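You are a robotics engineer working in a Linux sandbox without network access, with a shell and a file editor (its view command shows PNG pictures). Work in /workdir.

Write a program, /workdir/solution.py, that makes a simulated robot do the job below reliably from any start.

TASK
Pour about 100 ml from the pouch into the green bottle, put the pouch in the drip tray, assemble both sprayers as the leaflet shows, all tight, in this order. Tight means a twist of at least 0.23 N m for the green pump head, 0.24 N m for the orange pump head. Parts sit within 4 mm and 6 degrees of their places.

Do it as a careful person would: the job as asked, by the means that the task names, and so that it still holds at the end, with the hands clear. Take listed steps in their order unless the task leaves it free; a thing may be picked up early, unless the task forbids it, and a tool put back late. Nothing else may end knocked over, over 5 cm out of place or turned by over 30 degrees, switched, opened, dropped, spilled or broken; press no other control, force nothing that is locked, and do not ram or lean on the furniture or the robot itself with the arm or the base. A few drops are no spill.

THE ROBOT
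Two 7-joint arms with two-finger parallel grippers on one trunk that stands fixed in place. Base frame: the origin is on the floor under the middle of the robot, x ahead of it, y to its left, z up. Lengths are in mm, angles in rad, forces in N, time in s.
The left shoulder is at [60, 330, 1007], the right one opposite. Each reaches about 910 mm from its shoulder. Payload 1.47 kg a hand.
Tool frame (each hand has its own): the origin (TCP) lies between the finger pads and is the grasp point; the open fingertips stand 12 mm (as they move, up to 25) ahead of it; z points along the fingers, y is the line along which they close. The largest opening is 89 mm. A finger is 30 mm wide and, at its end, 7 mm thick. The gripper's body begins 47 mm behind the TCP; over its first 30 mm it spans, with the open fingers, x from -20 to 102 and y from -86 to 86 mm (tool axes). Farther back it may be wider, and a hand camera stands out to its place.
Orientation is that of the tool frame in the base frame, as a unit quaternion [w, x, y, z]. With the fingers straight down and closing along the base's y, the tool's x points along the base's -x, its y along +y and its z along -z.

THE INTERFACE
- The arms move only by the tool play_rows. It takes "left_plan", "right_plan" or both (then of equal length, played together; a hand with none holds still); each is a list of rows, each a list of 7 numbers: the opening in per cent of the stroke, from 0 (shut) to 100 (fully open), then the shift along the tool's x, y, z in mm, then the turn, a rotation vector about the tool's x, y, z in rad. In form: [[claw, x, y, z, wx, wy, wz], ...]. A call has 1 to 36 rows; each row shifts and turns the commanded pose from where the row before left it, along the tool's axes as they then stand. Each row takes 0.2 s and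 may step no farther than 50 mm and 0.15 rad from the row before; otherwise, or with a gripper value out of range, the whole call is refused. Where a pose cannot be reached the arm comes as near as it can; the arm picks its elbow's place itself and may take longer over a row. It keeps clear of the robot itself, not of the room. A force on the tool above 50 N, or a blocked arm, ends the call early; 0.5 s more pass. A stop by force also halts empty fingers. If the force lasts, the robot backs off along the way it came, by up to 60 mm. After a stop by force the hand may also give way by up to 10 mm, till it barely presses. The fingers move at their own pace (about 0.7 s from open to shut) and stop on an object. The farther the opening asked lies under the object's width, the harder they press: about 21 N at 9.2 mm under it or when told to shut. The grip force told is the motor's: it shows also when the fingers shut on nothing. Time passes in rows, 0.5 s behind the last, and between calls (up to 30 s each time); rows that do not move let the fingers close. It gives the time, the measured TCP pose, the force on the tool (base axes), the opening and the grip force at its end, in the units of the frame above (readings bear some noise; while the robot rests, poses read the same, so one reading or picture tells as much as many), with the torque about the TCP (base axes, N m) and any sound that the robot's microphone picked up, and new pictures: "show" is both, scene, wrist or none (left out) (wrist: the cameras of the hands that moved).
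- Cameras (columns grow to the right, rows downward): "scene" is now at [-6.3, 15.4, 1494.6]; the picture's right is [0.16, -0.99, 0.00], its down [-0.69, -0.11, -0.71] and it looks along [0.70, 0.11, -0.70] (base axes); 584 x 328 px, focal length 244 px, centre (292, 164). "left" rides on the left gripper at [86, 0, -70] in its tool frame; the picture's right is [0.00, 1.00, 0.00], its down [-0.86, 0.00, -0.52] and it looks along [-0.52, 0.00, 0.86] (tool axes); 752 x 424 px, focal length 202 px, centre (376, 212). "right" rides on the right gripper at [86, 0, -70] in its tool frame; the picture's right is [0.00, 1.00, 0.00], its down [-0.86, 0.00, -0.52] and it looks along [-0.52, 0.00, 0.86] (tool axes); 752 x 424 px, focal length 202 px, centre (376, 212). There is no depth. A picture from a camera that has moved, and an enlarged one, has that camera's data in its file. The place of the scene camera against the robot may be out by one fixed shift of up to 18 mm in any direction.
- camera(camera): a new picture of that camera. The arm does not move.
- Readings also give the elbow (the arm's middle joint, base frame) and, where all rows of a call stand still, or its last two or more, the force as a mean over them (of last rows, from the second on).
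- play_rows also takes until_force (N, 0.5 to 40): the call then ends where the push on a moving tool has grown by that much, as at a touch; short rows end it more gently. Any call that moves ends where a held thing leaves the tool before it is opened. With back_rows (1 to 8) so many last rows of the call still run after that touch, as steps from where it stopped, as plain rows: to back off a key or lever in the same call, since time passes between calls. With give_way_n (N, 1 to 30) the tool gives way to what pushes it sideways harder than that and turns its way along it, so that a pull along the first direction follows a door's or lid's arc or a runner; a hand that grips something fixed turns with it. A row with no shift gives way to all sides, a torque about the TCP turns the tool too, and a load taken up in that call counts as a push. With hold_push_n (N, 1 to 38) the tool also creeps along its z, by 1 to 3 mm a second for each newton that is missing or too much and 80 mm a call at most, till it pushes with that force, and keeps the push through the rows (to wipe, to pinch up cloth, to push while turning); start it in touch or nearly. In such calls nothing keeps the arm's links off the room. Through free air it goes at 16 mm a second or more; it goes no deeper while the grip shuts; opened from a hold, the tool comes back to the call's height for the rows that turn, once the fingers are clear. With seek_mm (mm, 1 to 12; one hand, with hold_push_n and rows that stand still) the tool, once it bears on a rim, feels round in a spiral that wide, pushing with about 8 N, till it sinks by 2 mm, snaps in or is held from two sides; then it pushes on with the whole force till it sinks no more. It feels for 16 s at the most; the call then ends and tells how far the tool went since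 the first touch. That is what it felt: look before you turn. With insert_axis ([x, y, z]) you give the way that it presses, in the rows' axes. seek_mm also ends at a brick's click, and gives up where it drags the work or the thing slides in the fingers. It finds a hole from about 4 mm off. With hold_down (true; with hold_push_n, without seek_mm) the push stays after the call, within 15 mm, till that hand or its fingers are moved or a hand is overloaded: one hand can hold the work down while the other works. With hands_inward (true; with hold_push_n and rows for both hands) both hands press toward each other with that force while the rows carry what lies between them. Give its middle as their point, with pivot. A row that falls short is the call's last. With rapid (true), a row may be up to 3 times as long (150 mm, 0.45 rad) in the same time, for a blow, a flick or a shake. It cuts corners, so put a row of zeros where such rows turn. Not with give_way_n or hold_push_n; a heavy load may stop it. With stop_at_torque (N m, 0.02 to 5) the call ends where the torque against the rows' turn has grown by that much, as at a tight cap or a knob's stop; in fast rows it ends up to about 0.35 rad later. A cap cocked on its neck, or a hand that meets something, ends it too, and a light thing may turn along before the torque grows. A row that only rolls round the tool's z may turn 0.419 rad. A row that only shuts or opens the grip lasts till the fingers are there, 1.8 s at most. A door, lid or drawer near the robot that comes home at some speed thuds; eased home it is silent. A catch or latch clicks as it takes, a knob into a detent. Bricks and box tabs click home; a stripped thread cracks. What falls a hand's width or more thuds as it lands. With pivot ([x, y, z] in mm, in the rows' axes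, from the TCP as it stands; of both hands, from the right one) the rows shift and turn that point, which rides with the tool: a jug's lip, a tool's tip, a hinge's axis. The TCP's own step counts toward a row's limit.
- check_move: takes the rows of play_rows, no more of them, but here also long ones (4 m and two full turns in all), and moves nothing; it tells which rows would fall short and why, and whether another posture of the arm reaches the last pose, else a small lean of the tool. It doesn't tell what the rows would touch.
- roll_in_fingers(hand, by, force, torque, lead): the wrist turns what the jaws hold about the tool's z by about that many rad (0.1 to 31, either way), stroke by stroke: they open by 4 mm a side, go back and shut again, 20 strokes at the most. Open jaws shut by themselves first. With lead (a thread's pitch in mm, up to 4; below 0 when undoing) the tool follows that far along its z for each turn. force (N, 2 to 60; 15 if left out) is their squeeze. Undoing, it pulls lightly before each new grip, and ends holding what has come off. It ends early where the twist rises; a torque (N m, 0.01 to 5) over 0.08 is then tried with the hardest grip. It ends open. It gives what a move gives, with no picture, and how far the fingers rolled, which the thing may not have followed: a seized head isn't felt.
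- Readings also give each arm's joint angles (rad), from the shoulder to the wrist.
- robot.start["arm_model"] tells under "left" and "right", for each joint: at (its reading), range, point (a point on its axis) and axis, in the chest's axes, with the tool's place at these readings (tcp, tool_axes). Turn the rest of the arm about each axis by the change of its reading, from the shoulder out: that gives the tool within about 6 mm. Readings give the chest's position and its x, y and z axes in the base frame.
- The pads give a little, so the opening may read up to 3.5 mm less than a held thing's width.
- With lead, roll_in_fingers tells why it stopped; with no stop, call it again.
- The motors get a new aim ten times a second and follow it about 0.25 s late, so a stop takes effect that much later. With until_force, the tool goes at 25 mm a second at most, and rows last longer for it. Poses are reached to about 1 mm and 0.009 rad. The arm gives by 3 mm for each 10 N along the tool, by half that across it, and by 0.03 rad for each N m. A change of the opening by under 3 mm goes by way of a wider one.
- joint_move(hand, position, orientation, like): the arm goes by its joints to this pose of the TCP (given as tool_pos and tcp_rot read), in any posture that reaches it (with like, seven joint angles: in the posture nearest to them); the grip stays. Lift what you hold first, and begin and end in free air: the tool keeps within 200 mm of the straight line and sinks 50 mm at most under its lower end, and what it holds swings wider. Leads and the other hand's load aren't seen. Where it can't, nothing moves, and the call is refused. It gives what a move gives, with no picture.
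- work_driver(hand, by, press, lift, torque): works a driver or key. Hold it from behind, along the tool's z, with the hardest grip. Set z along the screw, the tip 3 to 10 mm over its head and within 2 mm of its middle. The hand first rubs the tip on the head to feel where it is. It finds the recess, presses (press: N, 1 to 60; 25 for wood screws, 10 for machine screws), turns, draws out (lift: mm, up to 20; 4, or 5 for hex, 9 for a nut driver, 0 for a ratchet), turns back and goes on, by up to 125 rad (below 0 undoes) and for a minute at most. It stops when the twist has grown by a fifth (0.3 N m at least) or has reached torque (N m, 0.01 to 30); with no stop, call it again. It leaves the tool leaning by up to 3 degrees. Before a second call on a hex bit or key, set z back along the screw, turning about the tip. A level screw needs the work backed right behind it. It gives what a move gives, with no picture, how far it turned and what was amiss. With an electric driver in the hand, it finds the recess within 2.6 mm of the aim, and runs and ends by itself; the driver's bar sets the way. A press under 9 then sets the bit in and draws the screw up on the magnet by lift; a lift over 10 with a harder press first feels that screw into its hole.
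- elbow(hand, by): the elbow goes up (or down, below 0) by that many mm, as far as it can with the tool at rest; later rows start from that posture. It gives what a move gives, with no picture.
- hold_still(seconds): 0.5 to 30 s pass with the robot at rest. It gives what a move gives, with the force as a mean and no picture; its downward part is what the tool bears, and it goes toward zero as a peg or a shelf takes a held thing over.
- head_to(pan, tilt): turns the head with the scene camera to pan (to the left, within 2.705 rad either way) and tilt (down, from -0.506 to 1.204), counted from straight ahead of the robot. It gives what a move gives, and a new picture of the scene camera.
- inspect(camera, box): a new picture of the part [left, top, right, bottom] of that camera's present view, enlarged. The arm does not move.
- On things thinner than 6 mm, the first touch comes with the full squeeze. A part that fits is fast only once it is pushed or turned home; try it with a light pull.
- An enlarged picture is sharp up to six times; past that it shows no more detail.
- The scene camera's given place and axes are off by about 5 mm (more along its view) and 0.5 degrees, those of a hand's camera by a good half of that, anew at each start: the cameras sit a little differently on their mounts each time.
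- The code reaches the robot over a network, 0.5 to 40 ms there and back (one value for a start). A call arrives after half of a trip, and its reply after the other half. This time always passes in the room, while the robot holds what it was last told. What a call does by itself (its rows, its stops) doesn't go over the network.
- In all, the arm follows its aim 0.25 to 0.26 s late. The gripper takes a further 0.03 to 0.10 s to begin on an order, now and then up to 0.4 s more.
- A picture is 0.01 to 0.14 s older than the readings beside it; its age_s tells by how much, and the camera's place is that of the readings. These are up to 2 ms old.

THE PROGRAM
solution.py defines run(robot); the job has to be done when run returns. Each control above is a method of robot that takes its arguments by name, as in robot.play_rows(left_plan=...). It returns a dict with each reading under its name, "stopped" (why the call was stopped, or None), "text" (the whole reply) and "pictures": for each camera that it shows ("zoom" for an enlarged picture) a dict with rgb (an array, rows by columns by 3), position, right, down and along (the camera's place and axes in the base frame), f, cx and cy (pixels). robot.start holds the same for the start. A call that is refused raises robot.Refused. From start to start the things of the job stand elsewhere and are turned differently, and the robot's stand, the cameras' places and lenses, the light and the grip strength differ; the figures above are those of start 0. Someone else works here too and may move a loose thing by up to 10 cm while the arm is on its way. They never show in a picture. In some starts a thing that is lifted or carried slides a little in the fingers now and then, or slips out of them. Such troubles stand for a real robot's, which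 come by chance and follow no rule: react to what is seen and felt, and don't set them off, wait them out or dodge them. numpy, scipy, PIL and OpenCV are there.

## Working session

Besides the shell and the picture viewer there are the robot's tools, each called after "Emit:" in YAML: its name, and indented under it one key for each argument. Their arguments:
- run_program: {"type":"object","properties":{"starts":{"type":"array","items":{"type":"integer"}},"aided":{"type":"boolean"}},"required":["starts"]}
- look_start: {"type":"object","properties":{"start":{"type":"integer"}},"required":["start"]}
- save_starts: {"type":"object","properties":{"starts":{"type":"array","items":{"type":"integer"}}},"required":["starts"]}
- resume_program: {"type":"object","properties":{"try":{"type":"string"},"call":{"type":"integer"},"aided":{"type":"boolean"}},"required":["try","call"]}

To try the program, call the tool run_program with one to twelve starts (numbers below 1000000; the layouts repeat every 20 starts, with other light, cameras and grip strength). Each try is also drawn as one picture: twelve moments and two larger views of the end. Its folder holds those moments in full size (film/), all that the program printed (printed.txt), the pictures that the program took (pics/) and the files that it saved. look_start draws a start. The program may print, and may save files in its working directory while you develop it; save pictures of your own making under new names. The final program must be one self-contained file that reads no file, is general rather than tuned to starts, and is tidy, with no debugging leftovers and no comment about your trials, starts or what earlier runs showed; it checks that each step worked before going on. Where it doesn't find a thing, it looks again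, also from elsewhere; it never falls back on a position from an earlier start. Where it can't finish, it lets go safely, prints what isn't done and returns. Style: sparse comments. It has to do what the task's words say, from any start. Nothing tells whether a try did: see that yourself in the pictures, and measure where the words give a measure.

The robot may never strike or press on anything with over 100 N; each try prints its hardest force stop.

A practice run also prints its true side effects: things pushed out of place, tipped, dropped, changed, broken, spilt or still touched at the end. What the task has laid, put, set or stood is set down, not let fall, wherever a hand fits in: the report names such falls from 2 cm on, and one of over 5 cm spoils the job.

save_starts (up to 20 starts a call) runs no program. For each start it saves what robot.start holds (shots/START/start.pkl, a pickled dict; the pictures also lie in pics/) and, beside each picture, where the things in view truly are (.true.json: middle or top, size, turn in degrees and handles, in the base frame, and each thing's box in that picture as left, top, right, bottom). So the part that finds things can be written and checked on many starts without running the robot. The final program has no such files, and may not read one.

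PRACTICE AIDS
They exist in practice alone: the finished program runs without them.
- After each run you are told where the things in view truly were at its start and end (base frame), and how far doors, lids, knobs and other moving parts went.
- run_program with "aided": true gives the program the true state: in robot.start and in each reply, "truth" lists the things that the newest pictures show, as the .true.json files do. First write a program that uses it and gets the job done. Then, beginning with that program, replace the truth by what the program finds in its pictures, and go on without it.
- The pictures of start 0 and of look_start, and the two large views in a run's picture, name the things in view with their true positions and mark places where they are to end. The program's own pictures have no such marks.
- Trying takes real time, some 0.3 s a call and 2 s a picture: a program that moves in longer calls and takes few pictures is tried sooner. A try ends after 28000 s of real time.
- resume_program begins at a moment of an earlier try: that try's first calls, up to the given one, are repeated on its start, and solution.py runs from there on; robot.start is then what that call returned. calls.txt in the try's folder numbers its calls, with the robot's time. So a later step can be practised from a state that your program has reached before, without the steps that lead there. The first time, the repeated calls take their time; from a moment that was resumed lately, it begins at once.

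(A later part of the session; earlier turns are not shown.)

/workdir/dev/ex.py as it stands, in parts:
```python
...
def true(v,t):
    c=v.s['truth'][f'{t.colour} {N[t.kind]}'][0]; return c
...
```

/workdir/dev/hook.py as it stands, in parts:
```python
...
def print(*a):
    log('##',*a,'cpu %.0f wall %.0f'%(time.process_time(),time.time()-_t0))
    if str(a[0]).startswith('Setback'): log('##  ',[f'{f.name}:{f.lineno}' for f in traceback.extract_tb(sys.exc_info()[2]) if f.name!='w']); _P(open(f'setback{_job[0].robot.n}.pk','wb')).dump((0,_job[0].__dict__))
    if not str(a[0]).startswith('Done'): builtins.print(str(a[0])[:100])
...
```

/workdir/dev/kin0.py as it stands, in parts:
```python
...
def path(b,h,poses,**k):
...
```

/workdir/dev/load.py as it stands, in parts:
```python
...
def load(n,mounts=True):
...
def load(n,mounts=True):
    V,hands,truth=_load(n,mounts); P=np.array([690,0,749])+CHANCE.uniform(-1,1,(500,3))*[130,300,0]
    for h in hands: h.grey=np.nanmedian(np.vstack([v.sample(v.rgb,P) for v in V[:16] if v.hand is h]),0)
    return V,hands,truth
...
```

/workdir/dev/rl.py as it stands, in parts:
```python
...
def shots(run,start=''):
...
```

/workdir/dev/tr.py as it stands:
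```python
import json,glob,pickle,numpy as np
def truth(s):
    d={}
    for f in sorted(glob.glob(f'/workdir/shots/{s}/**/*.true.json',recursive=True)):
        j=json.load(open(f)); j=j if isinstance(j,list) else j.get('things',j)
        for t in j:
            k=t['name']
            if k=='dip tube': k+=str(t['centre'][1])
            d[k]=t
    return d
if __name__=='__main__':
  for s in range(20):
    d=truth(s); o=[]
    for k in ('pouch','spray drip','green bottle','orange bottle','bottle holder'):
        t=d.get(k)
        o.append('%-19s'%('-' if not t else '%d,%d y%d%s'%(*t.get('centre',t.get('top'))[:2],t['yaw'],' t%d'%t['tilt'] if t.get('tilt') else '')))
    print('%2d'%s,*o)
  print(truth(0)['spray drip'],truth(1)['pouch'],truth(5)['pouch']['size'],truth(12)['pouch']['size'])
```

```bash
cd /workdir/dev/src; cat 80_job.py
```

```text
# ---------------------------------------------------------------- the job

LIP = np.array([61, 0, 231.0])
DOSE, ML_PER_MM, ML_PER_NEWTON = 100, 1.95, 102
DRY_TILT = 64  # degrees; nothing runs out of the pouch yet
RUN_DOWN, LEAD, TIGHT = 5.6, 0.58, 0.42  # mm, mm per rad, N m

# A part goes along `way` to `T`, both in its parent's frame. It starts `standoff` mm before, meets the
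# `rim` so many mm before if it is off, and `stops` this near if not. `mesh` spaces the tries along its x and y.
Seat = collections.namedtuple("Seat", "T way standoff rim stops mesh")
SEATS = {
    "bottle": Seat(pose([75, 0, 8]), -Z, 50, 30, 6, (1.3, 0.9, 0)),
    "tube": Seat(pose([0, 0, 9]), -Z, 162, 147, 12, (5, 3, 0)),
    "head": Seat(pose([0, 0, 140.3]), -Z, 42, 13, 4, (0.9, 0.9, 0)),
    "trigger": Seat(pose([24, 0, 23.3], axes(X, -Z)), -X, 65, 18, 4, (1.0, 0.45, 0)),
    "nozzle": Seat(pose([34.3, 0, 44.4], axes(X, -Z)), -X, 55, 8, 12, (1.0, 0.45, 0)),
    "hood": Seat(pose([-9, 0, 33.5]), -Z, 50, 21, 5, (0.4, 0.7, 0)),
}
SPIRAL = np.sqrt(np.arange(24))[:, None] * heading(2.4 * np.arange(24))


def tipping(bottle, way, degrees):
    """Poses of the pouch as it tips toward a bearing, till its lip is just over the bottle's mouth."""
    tilt = rad(np.array(degrees, float))
    above = np.maximum(10 + 24 / np.tan(np.clip(tilt, 0.25, 1.57)), 230 * np.cos(tilt) - 82)
    before = 38 * np.cos(np.minimum(1.3 * tilt, 1.57)) ** 2
    lip = at(bottle) + np.outer(150 + above, Z) - np.outer(before, heading(way))
    return pose(lip, rot(way * Z) @ rot(np.outer(tilt, Y))) @ pose(-LIP)


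def filling(view, bottle):
    """How many ml the bottle holds, from how high its far wall shows blue. The label hides more than 100."""
    ahead = unit((at(bottle.T) - at(view.T)) * (X + Y))
    depths = np.arange(1, 52, 0.5)
    points = (at(bottle.T) + 20 * ahead + np.outer(np.arange(-14, 14, 0.5), np.cross(Z, ahead))
              + np.outer(depths + 2, Z)[:, None])
    wet = ndimage.median_filter((view.sample(view.mask("blue"), points) > 0).mean(1), 7) > 0.55
    return ML_PER_MM * depths[wet].max(initial=0)


def swivels(T, angle):
    return [about(at(T), share * angle * Z) for share in (0.25, 0.5, 0.75, 1)]


class Job(Handler):
    full_weight, tilt = None, DRY_TILT

    def watching(self, hand, T, alone):
        """Ways to bring the camera down to where it sees the level in a bottle at this pose edge on."""
        eyes = viewpoints(at(T) + 45 * Z, (200, 260, 340, 440), range(-180, 180, 10), (0, 4), np.pi)
        places, bottle = at(eyes @ LENS), self.parts["bottle", "green"]
        screens = self.screens(bottle, self.pouch) if alone else self.screens(bottle) + hand.other.solids()
        hidden = blocked(places[:, None], at(T) + rings((15, 30), (15, 50))[::4], screens).any(1)
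        bias = np.where(hidden, np.inf, norm(places - at(T)) / 200 + (places[:, 2] - T[2, 3] - 55) / 10)
        return eyes[:, None], Space(hand, skip=[bottle, self.pouch] * alone, alone=alone), hand_balls(STROKE), bias

    def pouring(self, T):
        ways = rad(np.arange(-180, 180, 15))
        tips = np.array([tipping(T, way, range(0, 100, 16)) for way in ways])
        use = Use(self, self.pouch, tips, self.whim(len(ways)), [self.parts["bottle", "green"]], lets_go=False)
        for hand in self.hands:
            eyes, *rest = self.watching(hand.other, T, True)
            apart = np.abs(wrap(bearing(at(T) - at(eyes @ LENS)) - ways)) > 1.1
            costs = hand.other.rate(eyes, *rest, enough=np.inf, least=12)[0]
            use.bias[hand] += np.where(apart, costs[:, None] / 4, np.inf).min(0)
        return use

    def can_pour(self, T):
        use = self.pouring(T)
        return any(use.costs(*choice).min() < 7 + self.setbacks for choice in options(self.hands, GRIPS["pouch"][:3]))

    def stowing(self):
        askew = np.tile([0, 10, -10, 20, -20, 28, -28], 2)
        poses = self.tray.T @ upright(4 * Z, rad(askew + np.repeat([0, 180], 7)))
        return Use(self, self.pouch, lowering(poses), np.abs(askew) / 12, [self.tray], any_grip=True)

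    def weigh(self, hand, seconds):
        self.wait(seconds)
        return -hand.force[2] * ML_PER_NEWTON

    def level(self, hand, bottle):
        return filling(self.photo(hand, apply(bottle.T, rings((26, 0), (26, 160)))), bottle)

    def trickle(self, hand, bottle, way):
        """Tip the pouch bit by bit until it runs, and back when the bottle has its dose."""
        def tip_to(*degrees):
            hand.go(*tipping(bottle.T, way, degrees) @ inv(hand.hold))

        levels, losses = [self.level(hand.other, bottle)] * 3, []
        try:
            tip_to(*np.arange(DRY_TILT, self.tilt, 1), self.tilt)
            while self.tilt < 98:
                levels.append(self.level(hand.other, bottle))
                losses.append(self.full_weight + hand.force[2] * ML_PER_NEWTON)
                flow = np.clip((levels[-1] - levels[-3]) / 2, 0, 10)
                if levels[-1] + 0.6 * flow > DOSE - 6 or sum(losses[-8:]) / 8 > DOSE + 10:
                    break
                if flow < 1.5:
                    self.tilt += 0.6
                    tip_to(self.tilt)
        finally:
            tip_to(*np.arange(self.tilt - 3, DRY_TILT, -3), DRY_TILT)
            self.tilt -= 3

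    def pour(self):
        bottle = self.parts["bottle", "green"]
        if not self.carrier(self.pouch):
            self.gather([block([-65, -40, 0], [65, 40, 255]).moved(self.tray.T)])
        if lean(bottle.T) > 0.1 or not self.can_pour(bottle.T):
            spots_ = (spot for spot in self.free_spots(bottle, [640, 60]) if self.can_pour(pose(spot)))
            self.bring(bottle, self.standing(bottle, itertools.islice(spots_, 4)))
        use = self.pouring(bottle.T)
        hand = self.take(self.pouch, use, self.stowing())
        way = bearing(self.offer(hand, use, bottle)[0, :3, 0])
        hand.other.park()
        if not bottle.wet:
            self.full_weight = self.weigh(hand, 25)
        hand.go(*tipping(bottle.T, way, range(0, DRY_TILT, 4)) @ inv(hand.hold))
        self.examine(hand)
        hand.settle(tipping(bottle.T, way, [DRY_TILT])[0] @ inv(hand.hold))
        hand.other.begin(*self.watching(hand.other, bottle.T, False), enough=20, least=10)
        view = self.photo(hand.other, apply(bottle.T, bottle.outline))
        if align(bottle, bottle.T[None], [view], (4, 3), self.screens(bottle), 5 * NUDGE)[1][0] < 0.25:
            raise Trouble(f"the {bottle} is not under the spout")
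        bottle.wet = True
        for _ in range(4):
            seen = self.level(hand.other, bottle)
            weighed = self.full_weight - self.weigh(hand, 25) if self.tilt != DRY_TILT else 0
            if seen > DOSE - 12 or weighed > DOSE - 6:
                break
            self.trickle(hand, bottle, way)
            self.wait(2)
        else:
            raise Trouble("too little has run into the bottle")
        print(f"Poured {seen:.0f} ml by the level and {weighed:.0f} ml by the weight.")
        hand.other.park()
        hand.go(*tipping(bottle.T, way, range(DRY_TILT, -1, -4)) @ inv(hand.hold))
        hand.exit = None

    def stow(self):
        self.bring(self.pouch, self.stowing())
        self.study(self.pouch)
        foot = apply(inv(self.tray.T) @ self.pouch.T, self.pouch.outline[self.pouch.outline[:, 2] < 1])
        if lean(self.pouch.T) > 0.1 or (np.abs(foot[:, :2]) > [92, 50]).any():
            raise Trouble("the pouch does not stand in the tray")
        self.pouch.seat_on(self.tray)

    def crowding(self, poses):
        """The loose things, and for each whether it is in the way of the holder at each pose."""
        things = [thing for thing in self.loose() if thing.kind not in ("holder", "tube")]
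        crowds = []
        for thing in things:
            local = np.abs(apply(inv(poses) @ thing.T, thing.shape.balls[:, :3]))[..., :2]
            beside = norm(np.maximum(local - [120, 42], 0)) - thing.shape.balls[:, 3]
            to_axis = norm(np.abs(apply(inv(poses), thing.middle()))[:, :2] - [75, 0])
            crowds.append((beside.min(1) < 22) | (to_axis < 100))
        return things, np.array(crowds)

    def site_holder(self):
        """Have the holder where both hands can work on both bottles, with room round it."""
        holder = self.holder
        sites = np.array([holder.T] + [upright([x, y, MAT], rad(yaw + askew)) for x, y, yaw, askew in
                                       itertools.product(range(575, 650, 15), range(-80, 61, 20), (-90, 90), (-15, 0, 15))])
        left, right = (norm((apply(sites, [[-75, 0, 0], [75, 0, 0]]) - hand.link.shoulder)[..., :2])
                       for hand in self.hands)
        corners = apply(inv(self.mat.T) @ sites, mirrored((-120, 42, 0), (120, 42, 0)))
        fixed = clearance(apply(sites, holder.shape.balls[:, :3]), 60, solids_of([self.stand, self.tray]))
        workable = ((np.minimum(left, right) < 640) & (np.maximum(left, right) < 730)).all(1)
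        workable &= (corners[..., 0].min(1) > -168) & (fixed > 0)
        things, crowds = self.crowding(sites)
        cost = (2 * crowds.sum(0) + np.maximum(left, right).max(1) / 30 + norm(twist(holder.T, sites))
                + 2 * (np.arange(len(sites)) > 0) + self.whim(len(sites)) + np.where(workable, 0, np.inf))
        best = cost.argmin()
        reserved = [solid.moved(sites[best]) for solid in (
            block([-135, -55, 0], [135, 55, 72]), block([-110, -35, 0], [110, 35, 205]))]
        for thing in sorted(itertools.compress(things, crowds[:, best]), key=lambda thing: -thing.middle()[2]):
            self.put_aside(thing, reserved)
        if best > 0:
            self.bring(holder, Use(self, holder, lowering(sites[[best]])))
        self.study(holder)
        if norm(at(holder.T) - at(sites[best])) > 20 or lean(holder.T) > 0.05:
            raise Trouble("the holder does not stand where it should")
        holder.T = upright([*at(holder.T)[:2], MAT], bearing(holder.T[:3, 0]))
        self.refine(holder, holder.views, RESTING)
        self.gather(reserved)

    def seat(self, part, parent):
        seat = SEATS[part.kind]
        if part.kind == "bottle" and part.colour == "green":
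            return seat._replace(T=shifted(seat.T, -150 * X))
        return seat

    def ways_in(self, part, parent, poses):
        seat = self.seat(part, parent)
        ways = legs(shifted(seat.T, -seat.standoff * seat.way), seat.T)
        return (poses[:, None, None] @ ways @ part.shape.spins[:, None]).reshape(-1, 2, 4, 4)

    def insert(self, hand, parent, planned):
        """Push the load to its seat. Where it bears on the rim, feel for the opening close by."""
        part, seat = hand.load, self.seat(hand.load, parent)
        goal = parent.T @ seat.T
        if part.shape.is_round or parent.shape.is_round:
            goal = pose(at(goal), axes(goal[:3, 2], planned[:3, 0]))
        way = parent.T[:3, :3] @ seat.way
        target, steady, self.sounds = goal @ inv(hand.hold), hand.other.T, ""
        for offset in seat.mesh * SPIRAL @ goal[:3, :3].T:
            aim = shifted(target, offset)
            if part.kind == "tube":  # it can only hang askew
                aim = about(at(target), np.cross(way, offset) / 150) @ target
            try:
                hand.settle(shifted(aim, -(seat.rim + 6) * way))
                hand.exit = shifted(hand.aim, (seat.rim + 6 - seat.standoff) * way)
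                if not hand.feel((seat.rim + 12) * way, 3, step=2 + seat.rim / 50) and way[2] < -0.5:
                    raise Trouble(f"the {part} meets nothing at its seat")
            except Slipped:  # it may have fallen into its seat
                hand.jaws(hand.grip.opening)
                part.T = goal
                hand.clasp(part, hand.grip)
                hand.load = part
                return goal, way
            if "snap" in self.sounds or (at(target) - at(hand.T)) @ way < seat.stops:
                return goal, way
            hand.go(shifted(hand.aim, -4 * way))
            if norm(at(hand.other.T) - at(steady)) > 0.8:  # a stop leaves it where it was pushed to
                hand.other.aim = hand.other.T
                hand.other.go(steady)
        raise Trouble(f"the {part} does not go in")

    def drop_in(self, part, parent):
        use = Use(self, part, self.ways_in(part, parent, parent.T[None]), near=[parent, self.holder])
        hand = self.take(part, use)
        goal, _ = self.insert(hand, parent, self.offer(hand, use, parent)[-1])
        hand.load, part.T = None, goal
        part.seat_on(parent)
        if part.kind == "bottle":
            part.widen(rings((35, 30.3)))
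        hand.let_go()

    def fit_bottle(self, colour):
        if self.setbacks and not self.holder.riders and not any(hand.load for hand in self.hands):
            self.site_holder()
        if not self.parts["bottle", colour].parent:
            self.drop_in(self.parts["bottle", colour], self.holder)

    def fit_tube(self, colour):
        if not self.parts["tube", colour].parent:
            self.drop_in(self.parts["tube", colour], self.parts["bottle", colour])

    def twist_felt(self, hand):
        readings = []
        for _ in range(4):
            self.wait()
            readings.append((hand.torque[2] - hand.other.torque[2]) / 2)
        return np.mean(readings)

    def screw(self, hand, head, bottle):
        """Run the head down in half turns while the bottle can still slip, then tighten it by feel."""
        start, depth = hand.T, bottle.T[2, 3] + SEATS["head"].T[2, 3] - head.T[2, 3]

        def wound(stroke, angle, push):
            sunk = min(LEAD * (stroke * np.pi + angle), RUN_DOWN - np.clip(depth, 0, RUN_DOWN))
            return about(at(head.T), -angle * Z) @ shifted(start, -(sunk + push) * Z)

        hand.other.jaws(49)
        felt = [0] * 6
        for stroke in range(6):
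            if stroke == 3:
                hand.other.jaws(0)
            for angle in np.linspace(0, np.pi, 40)[1:] if stroke >= 3 else ():
                hand.go(wound(stroke, angle, 4), angle=0.03)
                felt.append(self.twist_felt(hand))
                if np.mean(felt[-3:]) > TIGHT or np.mean(felt[-2:]) > TIGHT + 0.1 or np.mean(felt[-6:]) > TIGHT - 0.07:
                    hand.go(wound(stroke, angle - 0.03, 0))
                    return
            if stroke < 3:
                hand.go(*(wound(stroke, angle, 5) for angle in np.linspace(0, np.pi, 5)), angle=0.14)
            hand.go(wound(stroke, np.pi, 0))
            hand.jaws(hand.grip.opening)
            hand.go(*(wound(stroke, angle, -28) for angle in np.linspace(np.pi, 0, 3)), wound(stroke + 1, 0, 0),
                    step=15, angle=0.145)
            hand.jaws(0)
            hand.hold = hand.hold @ turn(np.pi * Z)
        raise Trouble(f"the {head} does not get tight")

    def fit_head(self, colour):
        head, bottle, tube = (self.parts[kind, colour] for kind in ("head", "bottle", "tube"))
        near = [bottle, tube, self.holder]
        if head.parent:
            self.restudy(self.hands[int(head.T[1, 3] < 0)], head)
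            hand = self.hold_on(options(self.hands, GRIPS["head"][:2]), head, swivels(head.T, -3.2), near, True)
            self.hold_on(options([hand.other], BODY_GRIPS), bottle, near=near)
        else:
            ways = self.ways_in(head, bottle, bottle.T @ attitudes((0 * X, 24)))
            ways = np.concatenate([ways] + [move @ ways[:, 1:] for move in swivels(bottle.T, -3.2)], 1)
            use = Use(self, head, ways, self.whim(len(ways)), near)
            for hand in self.hands:
                use.bias[hand] += min(self.reach(hand.other, grip, bottle, bottle.T[None], (), near)[0]
                                      for grip in BODY_GRIPS)
            hand = self.take(head, use)
            planned = self.offer(hand, use, bottle)[0]
            self.hold_on(options([hand.other], BODY_GRIPS), bottle, near=near)
            self.insert(hand, bottle, planned)
            hand.load = None
            head.seat_on(bottle)
        self.screw(hand, head, bottle)
        yaw = bearing((hand.T @ hand.hold)[:3, 0])
        head.T = upright([*at(hand.T @ hand.hold)[:2], MAT + 8 + SEATS["head"].T[2, 3] - RUN_DOWN], yaw)
        hand.let_go()
        hand.other.let_go()
        hand.other.park()

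    def swivel(self, head, yaw):
        """Turn a sprayer in the holder so that it points this way."""
        for _ in range(5):
            hand = self.hands[int(head.T[1, 3] < 0)]
            hand.other.park()
            self.restudy(hand, head)
            angle = wrap(yaw - bearing(head.T[:3, 0]))
            if abs(angle) < 0.05:
                return
            grips = HOODED_GRIPS if self.parts["hood", head.colour].parent else GRIPS["head"][:2]
            moves = swivels(head.T, angle if abs(angle) < 2.2 else angle / 2)
            hand = self.hold_on(options(self.hands, grips), head, moves, head.parent.family(), True)
            hand.go(*(move @ hand.aim for move in moves), angle=0.1)
            head.parent.move(moves[-1] @ head.parent.T)
            hand.let_go()
        raise Trouble(f"the {head} does not turn")

    def press_home(self, hand, goal, way):
        """Push till the part snaps in. If that isn't heard, try it with a pull."""
        home = shifted(hand.aim, way * ((at(goal @ inv(hand.hold)) - at(hand.aim)) @ way))
        for _ in range(10):
            if "snap" in self.sounds or -hand.force @ way > 18:
                break
            hand.play(shifted(hand.aim, 2 * way))
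        self.wait()
        if "snap" not in self.sounds:
            pull, least = (8, 8) if hand.other.grip else (5, 0.4)
            hand.play(shifted(home, -pull * way), step=4)
            self.wait(6)
            if "snap" not in self.sounds and hand.force @ way < least:
                raise Trouble(f"the {hand.load} has not snapped in")
        hand.play(home)

    def snapping(self, part, head, poses):
        """The use of fitting a part to the head at any of its poses."""
        use = Use(self, part, self.ways_in(part, head, poses), near=head.parent.family(), skip=head.family())
        for hand in self.hands if part.kind != "hood" else ():
            use.helper = np.repeat(poses, len(part.shape.spins), 0) @ HEAD_GRIPS[0].T
            steadying = [self.reach(hand.other, grip, head, poses, (), head.parent.family()) for grip in HEAD_GRIPS]
            bias = np.min(steadying, 0) + 2 * (np.arange(len(poses)) > 0) + self.whim(len(poses))
            use.bias[hand] += np.repeat(bias, len(part.shape.spins))
        return use

    def present(self, head, part):
        """Turn the head toward the hand that will bring the part."""
        yaws = bearing(head.T[:3, 0]) + rad(np.arange(0, 360, 15))
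        use = self.snapping(part, head, upright(at(head.T), yaws))
        costs = [use.costs(*choice) + min(self.reach(*choice, part, part.T[None], lifting(part))[0], 10)
                 for choice in options(self.hands, GRIPS[part.kind])]
        self.swivel(head, yaws[np.min(costs, 0).argmin() // len(part.shape.spins)])

    def snap_on(self, kind, colour):
        part, head = self.parts[kind, colour], self.parts["head", colour]
        if part.parent:
            return
        if not self.carrier(part):
            self.present(head, part)
        use = self.snapping(part, head, head.T[None])
        hand = self.take(part, use)
        planned = self.offer(hand, use, head)[-1]
        if kind != "hood":
            self.hold_on(options([hand.other], HEAD_GRIPS), head, near=head.parent.family())
        goal, way = self.insert(hand, head, planned)
        self.press_home(hand, goal, way)
        hand.load, part.T = None, goal
        head.merge(part)
        hand.let_go()
        if hand.other.grip:
            hand.other.let_go()

    def line_up(self):
        for colour in COLOURS:
            self.swivel(self.parts["head", colour], bearing(self.holder.T[:3, 0]))
        self.park()

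    def free_hands(self, keep):
        """Back out of close quarters, and set down what is held unless it is of a kind to keep."""
        for hand in sorted(self.hands, key=lambda hand: not hand.load):
            with contextlib.suppress(Trouble):
                hand.withdraw()
        for hand in self.hands:
            thing = hand.load
            if thing and thing.kind not in keep:
                with contextlib.suppress(Trouble):
                    hand.other.park()
                    if thing.kind == "tube":
                        self.set_down(hand, Use(self, thing, lowering(hand.origin[None], 156), near=[self.stand]))
                    else:
                        self.set_down(hand, self.standing(thing, self.free_spots(thing, at(hand.origin)[:2])))

    def attempt(self, step, *arguments):
        """Do a step. After a setback, clear the hands, look round again and start the step over."""
        for self.setbacks in range(6):
            try:
                if self.setbacks:
                    self.free_hands(keep=SHAPES if self.setbacks % 2 else ["tube"])
                if (self.setbacks or self.unseen) and not any(hand.load for hand in self.hands):
                    self.survey()
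                step(*arguments)
                return True
            except (Trouble, self.robot.Refused) as trouble:
                print(f"Setback: {trouble}.")
        return False

    def steps(self):
        yield "pour into the green bottle", self.pour
        yield "put the pouch in the drip tray", self.stow
        yield "set out the holder", self.site_holder
        for kind, step in (("bottle", self.fit_bottle), ("tube", self.fit_tube), ("head", self.fit_head)):
            for colour in COLOURS:
                yield f"fit the {colour} sprayer's {kind}", step, colour
        for colour in COLOURS:
            for kind in ("trigger", "nozzle", "hood"):
                yield f"fit the {colour} {kind}", self.snap_on, kind, colour
        yield "line up the sprayers", self.line_up


def run(robot):
    job = Job(robot)
    steps = list(job.steps())
    while steps and job.attempt(*steps[0][1:]):
        print(f"Done: {steps.pop(0)[0]}.")
    if steps:
        with contextlib.suppress(Trouble, robot.Refused):
            job.free_hands(keep=())
            job.park()
        print(f"Not done: {', '.join(name for name, *_ in steps)}.")
```

```bash
cd /workdir; python3 - <<E
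import json,glob
for f in sorted(glob.glob('shots/15/*true.json')+glob.glob('shots/15/*/*true.json'))[:3]:
    d=json.load(open(f)); print(f)
    for t in (d if isinstance(d,list) else d.get('things',d)):
        print('  ',{k:v for k,v in t.items() if k!='box'})
E
cat dev/rl.py | head -60; cat dev/mocks.sh dev/mcs.sh; ls dev
```

```text
shots/15/pics/000_left.true.json
   {'name': 'pouch', 'centre': [730.0, 452.0, 874.0], 'size': [126.0, 56.0, 251.0], 'yaw': 88.0, 'tilt': 0, 'foot_top_z': [749.0, 1000.0]}
   {'name': 'green bottle', 'centre': [697.0, 182.0, 824.0], 'size': [52.0, 52.0, 150.0], 'yaw': 94.0, 'tilt': 0, 'foot_top_z': [749.0, 899.0]}
   {'name': 'spray drip', 'top': [850.0, 300.0, 753.0], 'size': [174.0, 89.0], 'yaw': -90.0}
   {'name': 'bottle holder', 'centre': [718.0, 75.0, 768.0], 'size': [240.0, 84.0, 38.0], 'yaw': -9.0, 'tilt': 0, 'foot_top_z': [749.0, 787.0]}
   {'name': 'dip tube', 'centre': [760.0, -244.0, 848.0], 'size': [33.0, 33.0, 156.0], 'yaw': -90.0, 'tilt': 0, 'foot_top_z': [770.0, 926.0]}
   {'name': 'orange bottle', 'centre': [672.0, -330.0, 824.0], 'size': [52.0, 52.0, 150.0], 'yaw': -52.0, 'tilt': 0, 'foot_top_z': [749.0, 899.0]}
   {'name': 'dip tube', 'centre': [760.0, -296.0, 848.0], 'size': [33.0, 33.0, 156.0], 'yaw': -90.0, 'tilt': 0, 'foot_top_z': [770.0, 926.0]}
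   {'name': 'green pump head', 'centre': [674.0, -41.0, 775.0], 'size': [46.0, 42.0, 52.0], 'yaw': -58.0, 'tilt': 0, 'foot_top_z': [749.0, 801.0]}
   {'name': 'green trigger lever', 'centre': [558.0, 113.0, 747.0], 'size': [63.0, 19.0, 14.0], 'yaw': 77.0, 'tilt': 0, 'foot_top_z': [740.0, 754.0]}
   {'name': 'green nozzle', 'centre': [654.0, 331.0, 757.0], 'size': [18.0, 18.0, 17.0], 'yaw': 167.0, 'tilt': 0, 'foot_top_z': [749.0, 766.0]}
   {'name': 'green sprayer hood', 'centre': [661.0, 495.0, 756.0], 'size': [61.0, 23.0, 25.0], 'yaw': 120.0, 'tilt': 11, 'foot_top_z': [738.0, 775.0]}
   {'name': 'orange pump head', 'centre': [588.0, -386.0, 775.0], 'size': [46.0, 42.0, 52.0], 'yaw': 93.0, 'tilt': 0, 'foot_top_z': [749.0, 801.0]}
   {'name': 'orange trigger lever', 'centre': [591.0, -242.0, 756.0], 'size': [63.0, 19.0, 14.0], 'yaw': -118.0, 'tilt': 0, 'foot_top_z': [749.0, 763.0]}
   {'name': 'orange sprayer hood', 'centre': [663.0, -415.0, 760.0], 'size': [61.0, 23.0, 25.0], 'yaw': 130.0, 'tilt': 16, 'foot_top_z': [740.0, 781.0]}
shots/15/pics/000_right.true.json
   {'name': 'pouch', 'centre': [730.0, 452.0, 874.0], 'size': [126.0, 56.0, 251.0], 'yaw': 88.0, 'tilt': 0, 'foot_top_z': [749.0, 1000.0]}
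   {'name': 'green bottle', 'centre': [697.0, 182.0, 824.0], 'size': [52.0, 52.0, 150.0], 'yaw': 94.0, 'tilt': 0, 'foot_top_z': [749.0, 899.0]}
   {'name': 'spray drip', 'top': [850.0, 300.0, 753.0], 'size': [174.0, 89.0], 'yaw': -90.0}
   {'name': 'bottle holder', 'centre': [718.0, 75.0, 768.0], 'size': [240.0, 84.0, 38.0], 'yaw': -9.0, 'tilt': 0, 'foot_top_z': [749.0, 787.0]}
   {'name': 'dip tube', 'centre': [760.0, -244.0, 848.0], 'size': [33.0, 33.0, 156.0], 'yaw': -90.0, 'tilt': 0, 'foot_top_z': [770.0, 926.0]}
   {'name': 'orange bottle', 'centre': [672.0, -330.0, 824.0], 'size': [52.0, 52.0, 150.0], 'yaw': -52.0, 'tilt': 0, 'foot_top_z': [749.0, 899.0]}
   {'name': 'dip tube', 'centre': [760.0, -296.0, 848.0], 'size': [33.0, 33.0, 156.0], 'yaw': -90.0, 'tilt': 0, 'foot_top_z': [770.0, 926.0]}
   {'name': 'green pump head', 'centre': [674.0, -41.0, 775.0], 'size': [46.0, 42.0, 52.0], 'yaw': -58.0, 'tilt': 0, 'foot_top_z': [749.0, 801.0]}
   {'name': 'green trigger lever', 'centre': [558.0, 113.0, 747.0], 'size': [63.0, 19.0, 14.0], 'yaw': 77.0, 'tilt': 0, 'foot_top_z': [740.0, 754.0]}
   {'name': 'green nozzle', 'centre': [654.0, 331.0, 757.0], 'size': [18.0, 18.0, 17.0], 'yaw': 167.0, 'tilt': 0, 'foot_top_z': [749.0, 766.0]}
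   {'name': 'green sprayer hood', 'centre': [661.0, 495.0, 756.0], 'size': [61.0, 23.0, 25.0], 'yaw': 120.0, 'tilt': 11, 'foot_top_z': [738.0, 775.0]}
   {'name': 'orange pump head', 'centre': [588.0, -386.0, 775.0], 'size': [46.0, 42.0, 52.0], 'yaw': 93.0, 'tilt': 0, 'foot_top_z': [749.0, 801.0]}
   {'name': 'orange trigger lever', 'centre': [591.0, -242.0, 756.0], 'size': [63.0, 19.0, 14.0], 'yaw': -118.0, 'tilt': 0, 'foot_top_z': [749.0, 763.0]}
   {'name': 'orange sprayer hood', 'centre': [663.0, -415.0, 760.0], 'size': [61.0, 23.0, 25.0], 'yaw': 130.0, 'tilt': 16, 'foot_top_z': [740.0, 781.0]}
shots/15/pics/000_scene.true.json
   {'name': 'pouch', 'centre': [730.0, 452.0, 874.0], 'size': [126.0, 56.0, 251.0], 'yaw': 88.0, 'tilt': 0, 'foot_top_z': [749.0, 1000.0]}
   {'name': 'green bottle', 'centre': [697.0, 182.0, 824.0], 'size': [52.0, 52.0, 150.0], 'yaw': 94.0, 'tilt': 0, 'foot_top_z': [749.0, 899.0]}
   {'name': 'spray drip', 'top': [850.0, 300.0, 753.0], 'size': [174.0, 89.0], 'yaw': -90.0}
   {'name': 'bottle holder', 'centre': [718.0, 75.0, 768.0], 'size': [240.0, 84.0, 38.0], 'yaw': -9.0, 'tilt': 0, 'foot_top_z': [749.0, 787.0]}
   {'name': 'dip tube', 'centre': [760.0, -244.0, 848.0], 'size': [33.0, 33.0, 156.0], 'yaw': -90.0, 'tilt': 0, 'foot_top_z': [770.0, 926.0]}
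   {'name': 'orange bottle', 'centre': [672.0, -330.0, 824.0], 'size': [52.0, 52.0, 150.0], 'yaw': -52.0, 'tilt': 0, 'foot_top_z': [749.0, 899.0]}
   {'name': 'dip tube', 'centre': [760.0, -296.0, 848.0], 'size': [33.0, 33.0, 156.0], 'yaw': -90.0, 'tilt': 0, 'foot_top_z': [770.0, 926.0]}
   {'name': 'green pump head', 'centre': [674.0, -41.0, 775.0], 'size': [46.0, 42.0, 52.0], 'yaw': -58.0, 'tilt': 0, 'foot_top_z': [749.0, 801.0]}
   {'name': 'green trigger lever', 'centre': [558.0, 113.0, 747.0], 'size': [63.0, 19.0, 14.0], 'yaw': 77.0, 'tilt': 0, 'foot_top_z': [740.0, 754.0]}
   {'name': 'green nozzle', 'centre': [654.0, 331.0, 757.0], 'size': [18.0, 18.0, 17.0], 'yaw': 167.0, 'tilt': 0, 'foot_top_z': [749.0, 766.0]}
   {'name': 'green sprayer hood', 'centre': [661.0, 495.0, 756.0], 'size': [61.0, 23.0, 25.0], 'yaw': 120.0, 'tilt': 11, 'foot_top_z': [738.0, 775.0]}
   {'name': 'orange pump head', 'centre': [588.0, -386.0, 775.0], 'size': [46.0, 42.0, 52.0], 'yaw': 93.0, 'tilt': 0, 'foot_top_z': [749.0, 801.0]}
   {'name': 'orange trigger lever', 'centre': [591.0, -242.0, 756.0], 'size': [63.0, 19.0, 14.0], 'yaw': -118.0, 'tilt': 0, 'foot_top_z': [749.0, 763.0]}
   {'name': 'orange sprayer hood', 'centre': [663.0, -415.0, 760.0], 'size': [61.0, 23.0, 25.0], 'yaw': 130.0, 'tilt': 16, 'foot_top_z': [740.0, 781.0]}
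import pickle,glob,sys,time,os
src=''.join(open(f).read() for f in sorted(glob.glob('/workdir/dev/src/*.py')))
open('/tmp/src_all.py','w').write(src)
exec(compile(src,'/tmp/src_all.py','exec'))
np.set_printoptions(precision=2,suppress=True,linewidth=200)
class H: pass
def shots(run,start=''):
    d=glob.glob(f'/workdir/runs/{run:03d}_start{start if start!="" else "*"}')[0]; f=open(d+'/shots.pk','rb'); S=[]
    try:
        while 1: S.append(pickle.load(f))
    except EOFError: pass
    files=sorted(glob.glob(d+'/pics/*_zoom.png'),key=lambda p:int(os.path.basename(p).split('_')[0]))
    V={}
    for s,p in zip(S,files):
        v=View.__new__(View); v.rgb=cv2.imread(p)[...,::-1].copy(); v.given,v.f,v.centre=s['given'],s['f'],s['centre']; v.size=np.array(v.rgb.shape[1::-1])
        v.hand=H(); v.hand.name,v.hand.mount,v.hand.grey=s['hand'],s['mount'],s['grey']; v.screens=[Solid(*x) for x in s['screens']]; v.found={}; v.s=s; v.n=s['n']; v.file=p; V[s['n']]=v
    for v in V.values():
        if v.hand.grey is None: v.hand=next((w.hand for w in V.values() if w.hand.name==v.hand.name and w.hand.grey is not None),v.hand)
    return V
def things(v):
    out={}
    for k,T in v.s['T'].items():
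        t=Thing(*k.split()[::-1]); t.T=T; out[k]=t
    for k,ps in v.s['pieces'].items():
        for p in ps: out[k].merge(out[p])
    return out
def scr(W,*but): return solids_of(t for k,t in W.items() if k not in('mat','tray',*but,*[str(p) for b in but for p in W[b].pieces]))
def draw(v,thing=None,T=None,hue=None):
    im=v.rgb.copy()
    if hue: cv2.drawContours(im,cv2.findContours(v.mask(hue),cv2.RETR_LIST,cv2.CHAIN_APPROX_NONE)[0],-1,(255,255,0),1)
    if thing:
        for h,p in thing.patches: cv2.polylines(im,[cv2.convexHull((v.project(apply(thing.T if T is None else T,p))*16).astype(np.int32))],True,(0,255,255),1,cv2.LINE_AA,4)
    cv2.putText(im,str(v.n),(5,25),0,.9,(255,0,0),2); return im
def sheet(ims,cols=3,scale=.6,out='/tmp/s.png'):
    h,w=ims[0].shape[:2]; ims=[cv2.resize(i,(int(w*scale),int(h*scale)),interpolation=cv2.INTER_AREA) for i in ims]
    while len(ims)%cols: ims.append(0*ims[0])
    cv2.imwrite(out,np.vstack([np.hstack(ims[i:i+cols]) for i in range(0,len(ims),cols)])[...,::-1])
def crop(v,t,r=18,S=180):
    m=v.project(t.middle()); k=S/2/(r*v.f/((t.middle()-at(v.T))@v.T[:3,2])); M=np.array([[k,0,S/2-k*m[0]],[0,k,S/2-k*m[1]]])
    im=cv2.warpAffine(v.rgb,M,(S,S),flags=cv2.INTER_CUBIC); im=np.clip(im*1.5,0,255).astype(np.uint8)
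    ms=cv2.warpAffine(v.mask(t.colour),M,(S,S),flags=cv2.INTER_NEAREST); cv2.drawContours(im,cv2.findContours(ms,1,1)[0],-1,(255,255,0),1)
    cv2.polylines(im,[cv2.convexHull((((v.project(apply(t.T,t.outline))-m)*k+S/2)*16).astype(np.int32))],True,(0,255,255),1,cv2.LINE_AA,4); return im
def state(path):
    g=globals(); known={**{k:g[k] for k in('Job','Hand','Thing','Solid','View','Linkage','Grip')},**{'S'+k:v for k,v in SHAPES.items()},**{f'G{k}{i}':x for k,v in {**GRIPS,**{'r'+k:v for k,v in RESCUES.items()},'b':BODY_GRIPS,'h':HEAD_GRIPS}.items() for i,x in enumerate(v)}}
    class U(pickle.Unpickler):
        def persistent_load(s,k): return known.get(k)
    d=U(open('/workdir/runs/'+path,'rb')).load()[1]; j=Job.__new__(Job); j.__dict__.update(d)
    for h in j.hands: h.cell=j
    return j
#!/bin/bash
cd /workdir/dev; export OMP_NUM_THREADS=1 OPENBLAS_NUM_THREADS=1
echo "$@" | tr ' ' '\n' | timeout 570 xargs -P2 -I{} sh -c 'python3 mock.py {} > /tmp/mock{}.txt 2>&1'; for n in "$@"; do uniq -c /tmp/mock$n.txt | cut -c6-; rm -f /tmp/mock$n.txt; done
#!/bin/bash
# mcs.sh "layouts" N kinds...
cd /workdir/dev; export TRIES=2 OMP_NUM_THREADS=1 OPENBLAS_NUM_THREADS=1; L=$1; shift; rm -f /tmp/mc*.txt
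echo $L | tr ' ' '\n' | timeout 560 xargs -P2 -I{} sh -c "python3 mc.py {} $* > /tmp/mc{}.txt 2>&1"; cat /tmp/mc*.txt | cut -d' ' -f1,2 | sort | uniq -c | tr -s ' \n' ' '; echo; grep -hv ' ok ' /tmp/mc*.txt | sed -E "s/ +/ /g; s/no hand can //; s/ FAIL//; s/ the (green|orange).*'//" | cut -c1-130 | head -30
_t.py
base0.py
e1.py
e2.py
e3.py
e4.py
e5.py
e6.py
e7.py
e8.py
ed.py
ex.py
exp_err.py
exp_slide.py
hook.py
kin0.py
load.py
log.txt
mc.py
mcs.sh
meas.py
mk.sh
mk_old.sh
mock.py
mocks.sh
modes.py
mont.py
ortho.py
rl.py
src
src_old
t1.py
t2.py
t_cal.py
t_cal2.py
t_cloud.py
t_col.py
t_col2.py
t_cov.py
t_ex.py
t_ex2.py
t_fit.py
t_lv.py
t_mask.py
t_ov.py
t_ov2.py
t_pv.py
t_s2.py
t_sur.py
tr.py
x
```

```bash
cd /workdir; cat dev/mock.py | head -90; ./py <<'E'
import re,json
L={}
for d in sorted(glob.glob('/workdir/runs/*_start*')):
    if not os.path.exists(d+'/shots.pk'): continue
    n=int(re.search(r'start(\d+)',d).group(1)); f=open(d+'/shots.pk','rb')
    try:
        for i in range(20):
            s=pickle.load(f)
            if 'tour' not in s.get('who',[]): break
            for k,v in s['truth'].items():
                if k!='dip tube' or len(v)==2: L.setdefault(n%20,{}).setdefault(k,v)
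    except Exception as e: pass
pickle.dump(L,open('/workdir/data/layouts.pk','wb'))
for n in sorted(L):
    t=L[n]; print(n,len(t),'stand',np.mean([c['centre'][:2] for c in t['dip tube']],0),t['dip tube'][0]['yaw'],'tray',t['spray drip'][0]['top'][:2],'far:',[(k.replace('orange','o').replace('green','g'),v[0]['centre'][:2]) for k,v in t.items() if 'centre' in v[0] and v[0]['centre'][0]>775 and k!='dip tube'])
E
```

```text
import pickle,glob,time,sys,traceback,inspect as _i
sys.path.insert(0,'/workdir/dev')
from tr import truth
src=''.join(open(f).read() for f in sorted(glob.glob('/workdir/dev/src/*.py')))
import os; src=src.replace('self.setbacks in range(6)','self.setbacks in range(%s)'%os.environ.get('TRIES',6)); open('/tmp/src_all.py','w').write(src)
exec(compile(src,'/tmp/src_all.py','exec'))
np.set_printoptions(precision=1,suppress=True,linewidth=200)
NAMES={'bottle':'bottle','head':'pump head','trigger':'trigger lever','nozzle':'nozzle','hood':'sprayer hood'}
MID={'bottle':[0,0,75],'head':[1,0,26],'trigger':[0,0,7],'nozzle':[0,0,8.4],'hood':[0,0,12.2],'holder':[0,0,19],'pouch':[0,0,125.4],'tube':[0,0,78],'tray':[0,0,4]}
VERB='-v' in sys.argv
class Robot:
    class Refused(Exception): pass
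    def __init__(s,n):
        s.start=pickle.load(open(f'/workdir/shots/{n%20}/start.pkl','rb')); s.n=n; s.calls=0; s.t=0; s.pics=0
        s.link={k:Linkage(s.start['arm_model'][k],s.start['chest position']) for k in('left','right')}
        s.q={k:np.array(s.start[k+'_joint angles'])*s.link[k].signs for k in s.link}; s.w={k:88.9 for k in s.link}; s.T={k:s.link[k].tool(s.q[k]) for k in s.link}
        s.start.update(s.reply())
    def reply(s):
        r=dict(text='',stopped=None); s.calls+=1
        for k in s.link:
            T=s.link[k].tool(s.q[k])
            r.update({k+'_tool_pos':at(T),k+'_tcp_rot':np.roll(Rotation.from_matrix(T[:3,:3]).as_quat(),1),k+'_joint angles':s.q[k]*s.link[k].signs,k+'_width':s.w[k],k+'_torque':np.zeros(3),k+'_force':np.zeros(3)})
        return r
    def hold_still(s,seconds): s.t+=seconds; return s.reply()
    def joint_move(s,hand,position,orientation,like):
        s.q[hand]=np.array(like)*s.link[hand].signs; s.T[hand]=s.link[hand].tool(s.q[hand]); s.t+=3; return s.reply()
    def play_rows(s,left_plan=None,right_plan=None,**o):
        k='left' if left_plan else 'right'; rows=np.array(left_plan or right_plan); P=[s.T[k]]
        assert norm(rows[:,1:4]).max()<=50 and norm(rows[:,4:]).max()<=.15
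        for r in rows: P.append(P[-1]@pose(r[1:4],rot(r[4:])))
        J,ok=s.link[k].track(s.q[k][None],np.array(P)[None]); s.q[k]=J[0,-1]; s.T[k]=P[-1]; s.t+=.5+.2*len(rows)
        s.uns=getattr(s,'uns',0)+(not ok[0])
        if not ok[0] and (VERB or _i.stack()[4].function!='sweep'): print('   UNSOUND',k,[f.function for f in _i.stack()[3:7]],J[0,-1].round(2).tolist())
        h=s.job.hands[k=='right']; s.w[k]=max(rows[-1,0]*.889,h.grip.width if h.grip else 0)
        return s.reply()
def survey(self):
    self.robot.job=self; self.park()
    if self.mat.T is not None: return
    self.tour(0); self.unseen=[]
    n=self.robot.n; d=truth(n%20); R=np.random.default_rng(n)
    tubes=[t for k,t in d.items() if k.startswith('dip tube')]
    if len(tubes)<2: tubes=[dict(centre=[710,y,848],yaw=-90) for y in(-244,-296)]
    for c,t in zip(COLOURS,tubes): self.parts['tube',c].T=pose(np.array(t['centre'])-78*Z)
    a,b=(at(self.parts['tube',c].T) for c in COLOURS); self.stand.T=upright([*((a+b)/2)[:2],MAT],bearing(b-a)); self.mat.T=pose([690,self.stand.T[1,3]+300,TABLE])
    t=d.get('spray drip',dict(top=[800,300],yaw=-90)); self.tray.T=upright([*t['top'][:2],MAT],rad(t['yaw']))
    todo=[]
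    for th in self.things:
        if th.T is not None: continue
        t=d.get({'holder':'bottle holder','pouch':'pouch'}.get(th.kind) or th.colour+' '+NAMES[th.kind])
        if t is None or (n>=20 and th.kind not in('holder','pouch') and R.random()<.3): todo.append((th,t)); continue
        tl=t.get('tilt',0); tl=tl if tl>60 else 0; O=upright(0*Z,rad(t['yaw']))@turn(rad(tl)*X)
        th.T=th.resting(O,np.array(t['centre']),MAT); th.T[:2,3]=(t['centre']-apply(O,MID[th.kind]))[:2]
    for th,t in todo:
        while 1:
            p=np.array([R.uniform(530,800),R.uniform(-400,400),760]) if t is None else np.r_[t['centre'][:2]+R.uniform(-70,70,2),760]
            if p[0]>490 and min(s.distance(p) for s in self.screens()+self.tray.solids())>38: break
        th.T=th.resting(upright(0*Z,R.uniform(0,7)),p,MAT)
Cell.survey=survey
def photo(self,hand,points=None,box=None): self.wait(); self.robot.pics+=1
Cell.photo=photo
def recognise(thing,*a):
    T=thing.T
    if len(thing.shape.spins)>1 and abs(T[2,2])<.7: T=pose(at(T),axes(T[:3,2],Z))
    return T,1,1
def align(thing,poses,*a,**k): return poses,np.ones(len(poses))
def is_gone(*a): return False
def feel(self,shift,force,step=3):
    who=sys._getframe(1).f_code.co_name; cut={'clasp':0,'set_down':12,'insert':6}[who]
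    self.play(shifted(self.aim,shift-unit(shift)*cut),step=step); self.cell.sounds='snap'*(who=='insert' and self.load.kind in('trigger','hood','nozzle'))
    if who=='set_down': self.cell.robot.moved.append(f'{self.load}>{at(self.load.T)[:2].round().astype(int)}')
    if VERB: print('   ',who,self.name,self.load or sys._getframe(1).f_locals['thing'],at(self.T),'tilt',np.degrees(np.arccos(-self.T[2,2])).round(),self.grip.width)
    return cut>0
Hand.feel=feel
Job.twist_felt=lambda s,h:.6
Job.weigh=lambda s,h,t:170 if s.parts['bottle','green'].wet else 270
def blueness(v,b): blueness.n+=1; return max(0,4*(blueness.n-28))
filling=blueness
_ro=Hand.route
def route(s,g,m,sc,low):
    r=_ro(s,g,m,sc,low)
    if r and s.load and not low: s.cell.robot.moved.append(f'HIGH:{s.load.kind}')
    return r
Hand.route=route
_p=print
def print(*a):
    if VERB or not str(a[0]).startswith(('Done','Poured')): _p(*[str(x)[:130 if VERB else 70] for x in a])
    if VERB and str(a[0]).startswith('Setback'): _p([f'{f.name}:{f.lineno}' for f in traceback.extract_tb(sys.exc_info()[2])])
_tr=Job.trickle
def trickle(s,*a): s.full_weight=0; _tr(s,*a); s.full_weight=270
Job.trickle=trickle
0 17 stand [ 710. -270.] -90.0 tray [800.0, 300.0] far: [('drip tray', [800.0, 300.0])]
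1 17 stand [ 710. -270.] -90.0 tray [800.0, 300.0] far: [('drip tray', [800.0, 300.0])]
2 17 stand [ 711.5 -367. ] -91.0 tray [807.0, 203.0] far: [('o bottle', [796.0, -157.0]), ('g nozzle', [804.0, 41.0]), ('drip tray', [807.0, 203.0])]
3 17 stand [ 717.5 -267. ] -91.0 tray [815.0, 302.0] far: [('g trigger lever', [813.0, 120.0]), ('o trigger lever', [796.0, 33.0]), ('drip tray', [815.0, 302.0])]
4 17 stand [ 710. -270.] -90.0 tray [800.0, 300.0] far: [('drip tray', [800.0, 300.0])]
5 17 stand [ 710. -370.] -90.0 tray [800.0, 200.0] far: [('bottle holder', [783.0, -70.0]), ('drip tray', [800.0, 200.0])]
6 17 stand [ 709. -323.] -90.0 tray [789.0, 215.0] far: [('g trigger lever', [791.0, -39.0]), ('o trigger lever', [807.0, -265.0]), ('drip tray', [789.0, 215.0])]
7 16 stand [ 710. -170.] -90.0 tray [800.0, 400.0] far: [('o sprayer hood', [805.0, -81.0])]
8 17 stand [ 710. -370.] -90.0 tray [800.0, 200.0] far: [('o bottle', [794.0, -283.0]), ('drip tray', [800.0, 200.0])]
9 17 stand [ 715. -272.] -90.0 tray [800.0, 260.0] far: [('bottle holder', [814.0, -60.0]), ('drip tray', [800.0, 260.0])]
10 17 stand [ 710. -320.] -90.0 tray [800.0, 250.0] far: [('g bottle', [788.0, 14.0]), ('g nozzle', [782.0, 77.0]), ('drip tray', [800.0, 250.0])]
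11 17 stand [ 710. -370.] -90.0 tray [800.0, 200.0] far: [('drip tray', [800.0, 200.0]), ('o nozzle', [779.0, -437.0])]
12 17 stand [ 720. -301.] -88.0 tray [770.0, 309.0] far: [('g bottle', [797.0, 99.0]), ('o sprayer hood', [803.0, -249.0])]
13 17 stand [ 710. -370.] -90.0 tray [769.0, 197.0] far: []
14 17 stand [ 710. -270.] -90.0 tray [800.0, 300.0] far: [('bottle holder', [799.0, 31.0]), ('drip tray', [800.0, 300.0])]
15 16 stand [ 760. -270.] -90.0 tray [850.0, 300.0] far: [('o nozzle', [828.0, -245.0])]
16 17 stand [ 710. -270.] -90.0 tray [800.0, 300.0] far: [('o bottle', [788.0, 39.0]), ('drip tray', [800.0, 300.0])]
17 17 stand [ 710. -370.] -90.0 tray [800.0, 200.0] far: [('drip tray', [800.0, 200.0])]
18 17 stand [ 710. -270.] -90.0 tray [802.0, 198.0] far: [('o bottle', [784.0, 8.0]), ('drip tray', [802.0, 198.0])]
19 17 stand [ 710. -270.] -90.0 tray [800.0, 300.0] far: [('g bottle', [799.0, 1.0]), ('o nozzle', [796.0, -272.0]), ('drip tray', [800.0, 300.0])]
```

```bash
cd /workdir; sed -n 90,130p dev/mock.py; cat dev/tr.py; ./py <<'E'
L=pickle.load(open('/workdir/data/layouts.pk','rb'))
for k,v in L[19].items():
    if not k.startswith(('green','orange')): print(k,{a:b for a,b in v[0].items() if a not in('box','name')})
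print([k for k in L[15]])
E
ls runs/052_start59 runs/052_start59/film | head -40
```

```text
Job.trickle=trickle
if __name__=='__main__':
  for n in [int(a) for a in sys.argv[1:] if a.isdigit()]:
    t0=time.process_time(); r=Robot(n); r.moved=[]; blueness.n=0; run(r); _p(f'== {n}: calls {r.calls} t {r.t:.0f} pics {r.pics} uns {r.uns} cpu {time.process_time()-t0:.0f}',*r.moved,flush=True)
def upto(n,k=1):
    "run until the k-th setback; give the frames' locals"
    global print
    class Stop(BaseException): pass
    out={}; cnt=[0]
    def print(*a):
        if str(a[0]).startswith('Setback'):
            cnt[0]+=1; _p(a[0],[f'{f.name}:{f.lineno}' for f in traceback.extract_tb(sys.exc_info()[2])])
            if cnt[0]==k:
                for f,_ in traceback.walk_tb(sys.exc_info()[2]): out[f.f_code.co_name]=type('L',(),dict(f.f_locals))
                raise Stop
    r=Robot(n); r.moved=[]; blueness.n=0
    try: run(r)
    except Stop: pass
    print=_p
    return r.job,out
import json,glob,pickle,numpy as np
def truth(s):
    d={}
    for f in sorted(glob.glob(f'/workdir/shots/{s}/**/*.true.json',recursive=True)):
        j=json.load(open(f)); j=j if isinstance(j,list) else j.get('things',j)
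        for t in j:
            k=t['name']
            if k=='dip tube': k+=str(t['centre'][1])
            d[k]=t
    return d
if __name__=='__main__':
  for s in range(20):
    d=truth(s); o=[]
    for k in ('pouch','spray drip','green bottle','orange bottle','bottle holder'):
        t=d.get(k)
        o.append('%-19s'%('-' if not t else '%d,%d y%d%s'%(*t.get('centre',t.get('top'))[:2],t['yaw'],' t%d'%t['tilt'] if t.get('tilt') else '')))
    print('%2d'%s,*o)
  print(truth(0)['spray drip'],truth(1)['pouch'],truth(5)['pouch']['size'],truth(12)['pouch']['size'])
pouch {'centre': [682.0, 233.0, 874.0], 'size': [126.0, 56.0, 251.0], 'yaw': -62.0, 'tilt': 0, 'foot_top_z': [749.0, 1000.0], 'n': 6}
bottle holder {'centre': [690.0, 30.0, 768.0], 'size': [240.0, 84.0, 38.0], 'yaw': -90.0, 'tilt': 0, 'foot_top_z': [749.0, 787.0], 'n': 6}
dip tube {'centre': [710.0, -244.0, 848.0], 'size': [33.0, 33.0, 156.0], 'yaw': -90.0, 'tilt': 0, 'foot_top_z': [770.0, 926.0], 'n': 6}
spray drip {'top': [800.0, 300.0, 753.0], 'size': [174.0, 89.0], 'yaw': -90.0, 'n': 6}
drip tray {'centre': [800.0, 300.0, 755.0], 'size': [180.0, 95.0, 12.0], 'yaw': -90.0, 'tilt': 0, 'foot_top_z': [749.0, 761.0], 'n': 33}
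sprayer board {'centre': [690.0, 30.0, 744.0], 'size': [880.0, 340.0, 9.0], 'yaw': -90.0, 'tilt': 0, 'foot_top_z': [740.0, 749.0], 'n': 33}
tube stand {'centre': [710.0, -270.0, 830.0], 'size': [96.0, 64.0, 162.0], 'yaw': -90.0, 'tilt': 0, 'foot_top_z': [749.0, 911.0], 'n': 41}
['pouch', 'green bottle', 'spray drip', 'bottle holder', 'dip tube', 'orange bottle', 'green pump head', 'green trigger lever', 'green nozzle', 'green sprayer hood', 'orange pump head', 'orange trigger lever', 'orange sprayer hood', 'orange nozzle', 'sprayer board', 'tube stand']
runs/052_start59:
calls.txt
film
film.png
log.txt
pics
printed.txt
setback1130.pk
setback1202.pk
setback1294.pk
setback1390.pk
setback1486.pk
setback1637.pk
setback1716.pk
setback1796.pk
setback1877.pk
setback2020.pk
setback2091.pk
setback402.pk
shots.pk
solution.py
state0.pk
state1.pk
state10.pk
state11.pk
state12.pk
state13.pk
state2.pk
state3.pk
state4.pk
state5.pk
state6.pk
state7.pk
state8.pk
state9.pk

runs/052_start59/film:
00_0s.png
01_51s.png
02_160s.png
```

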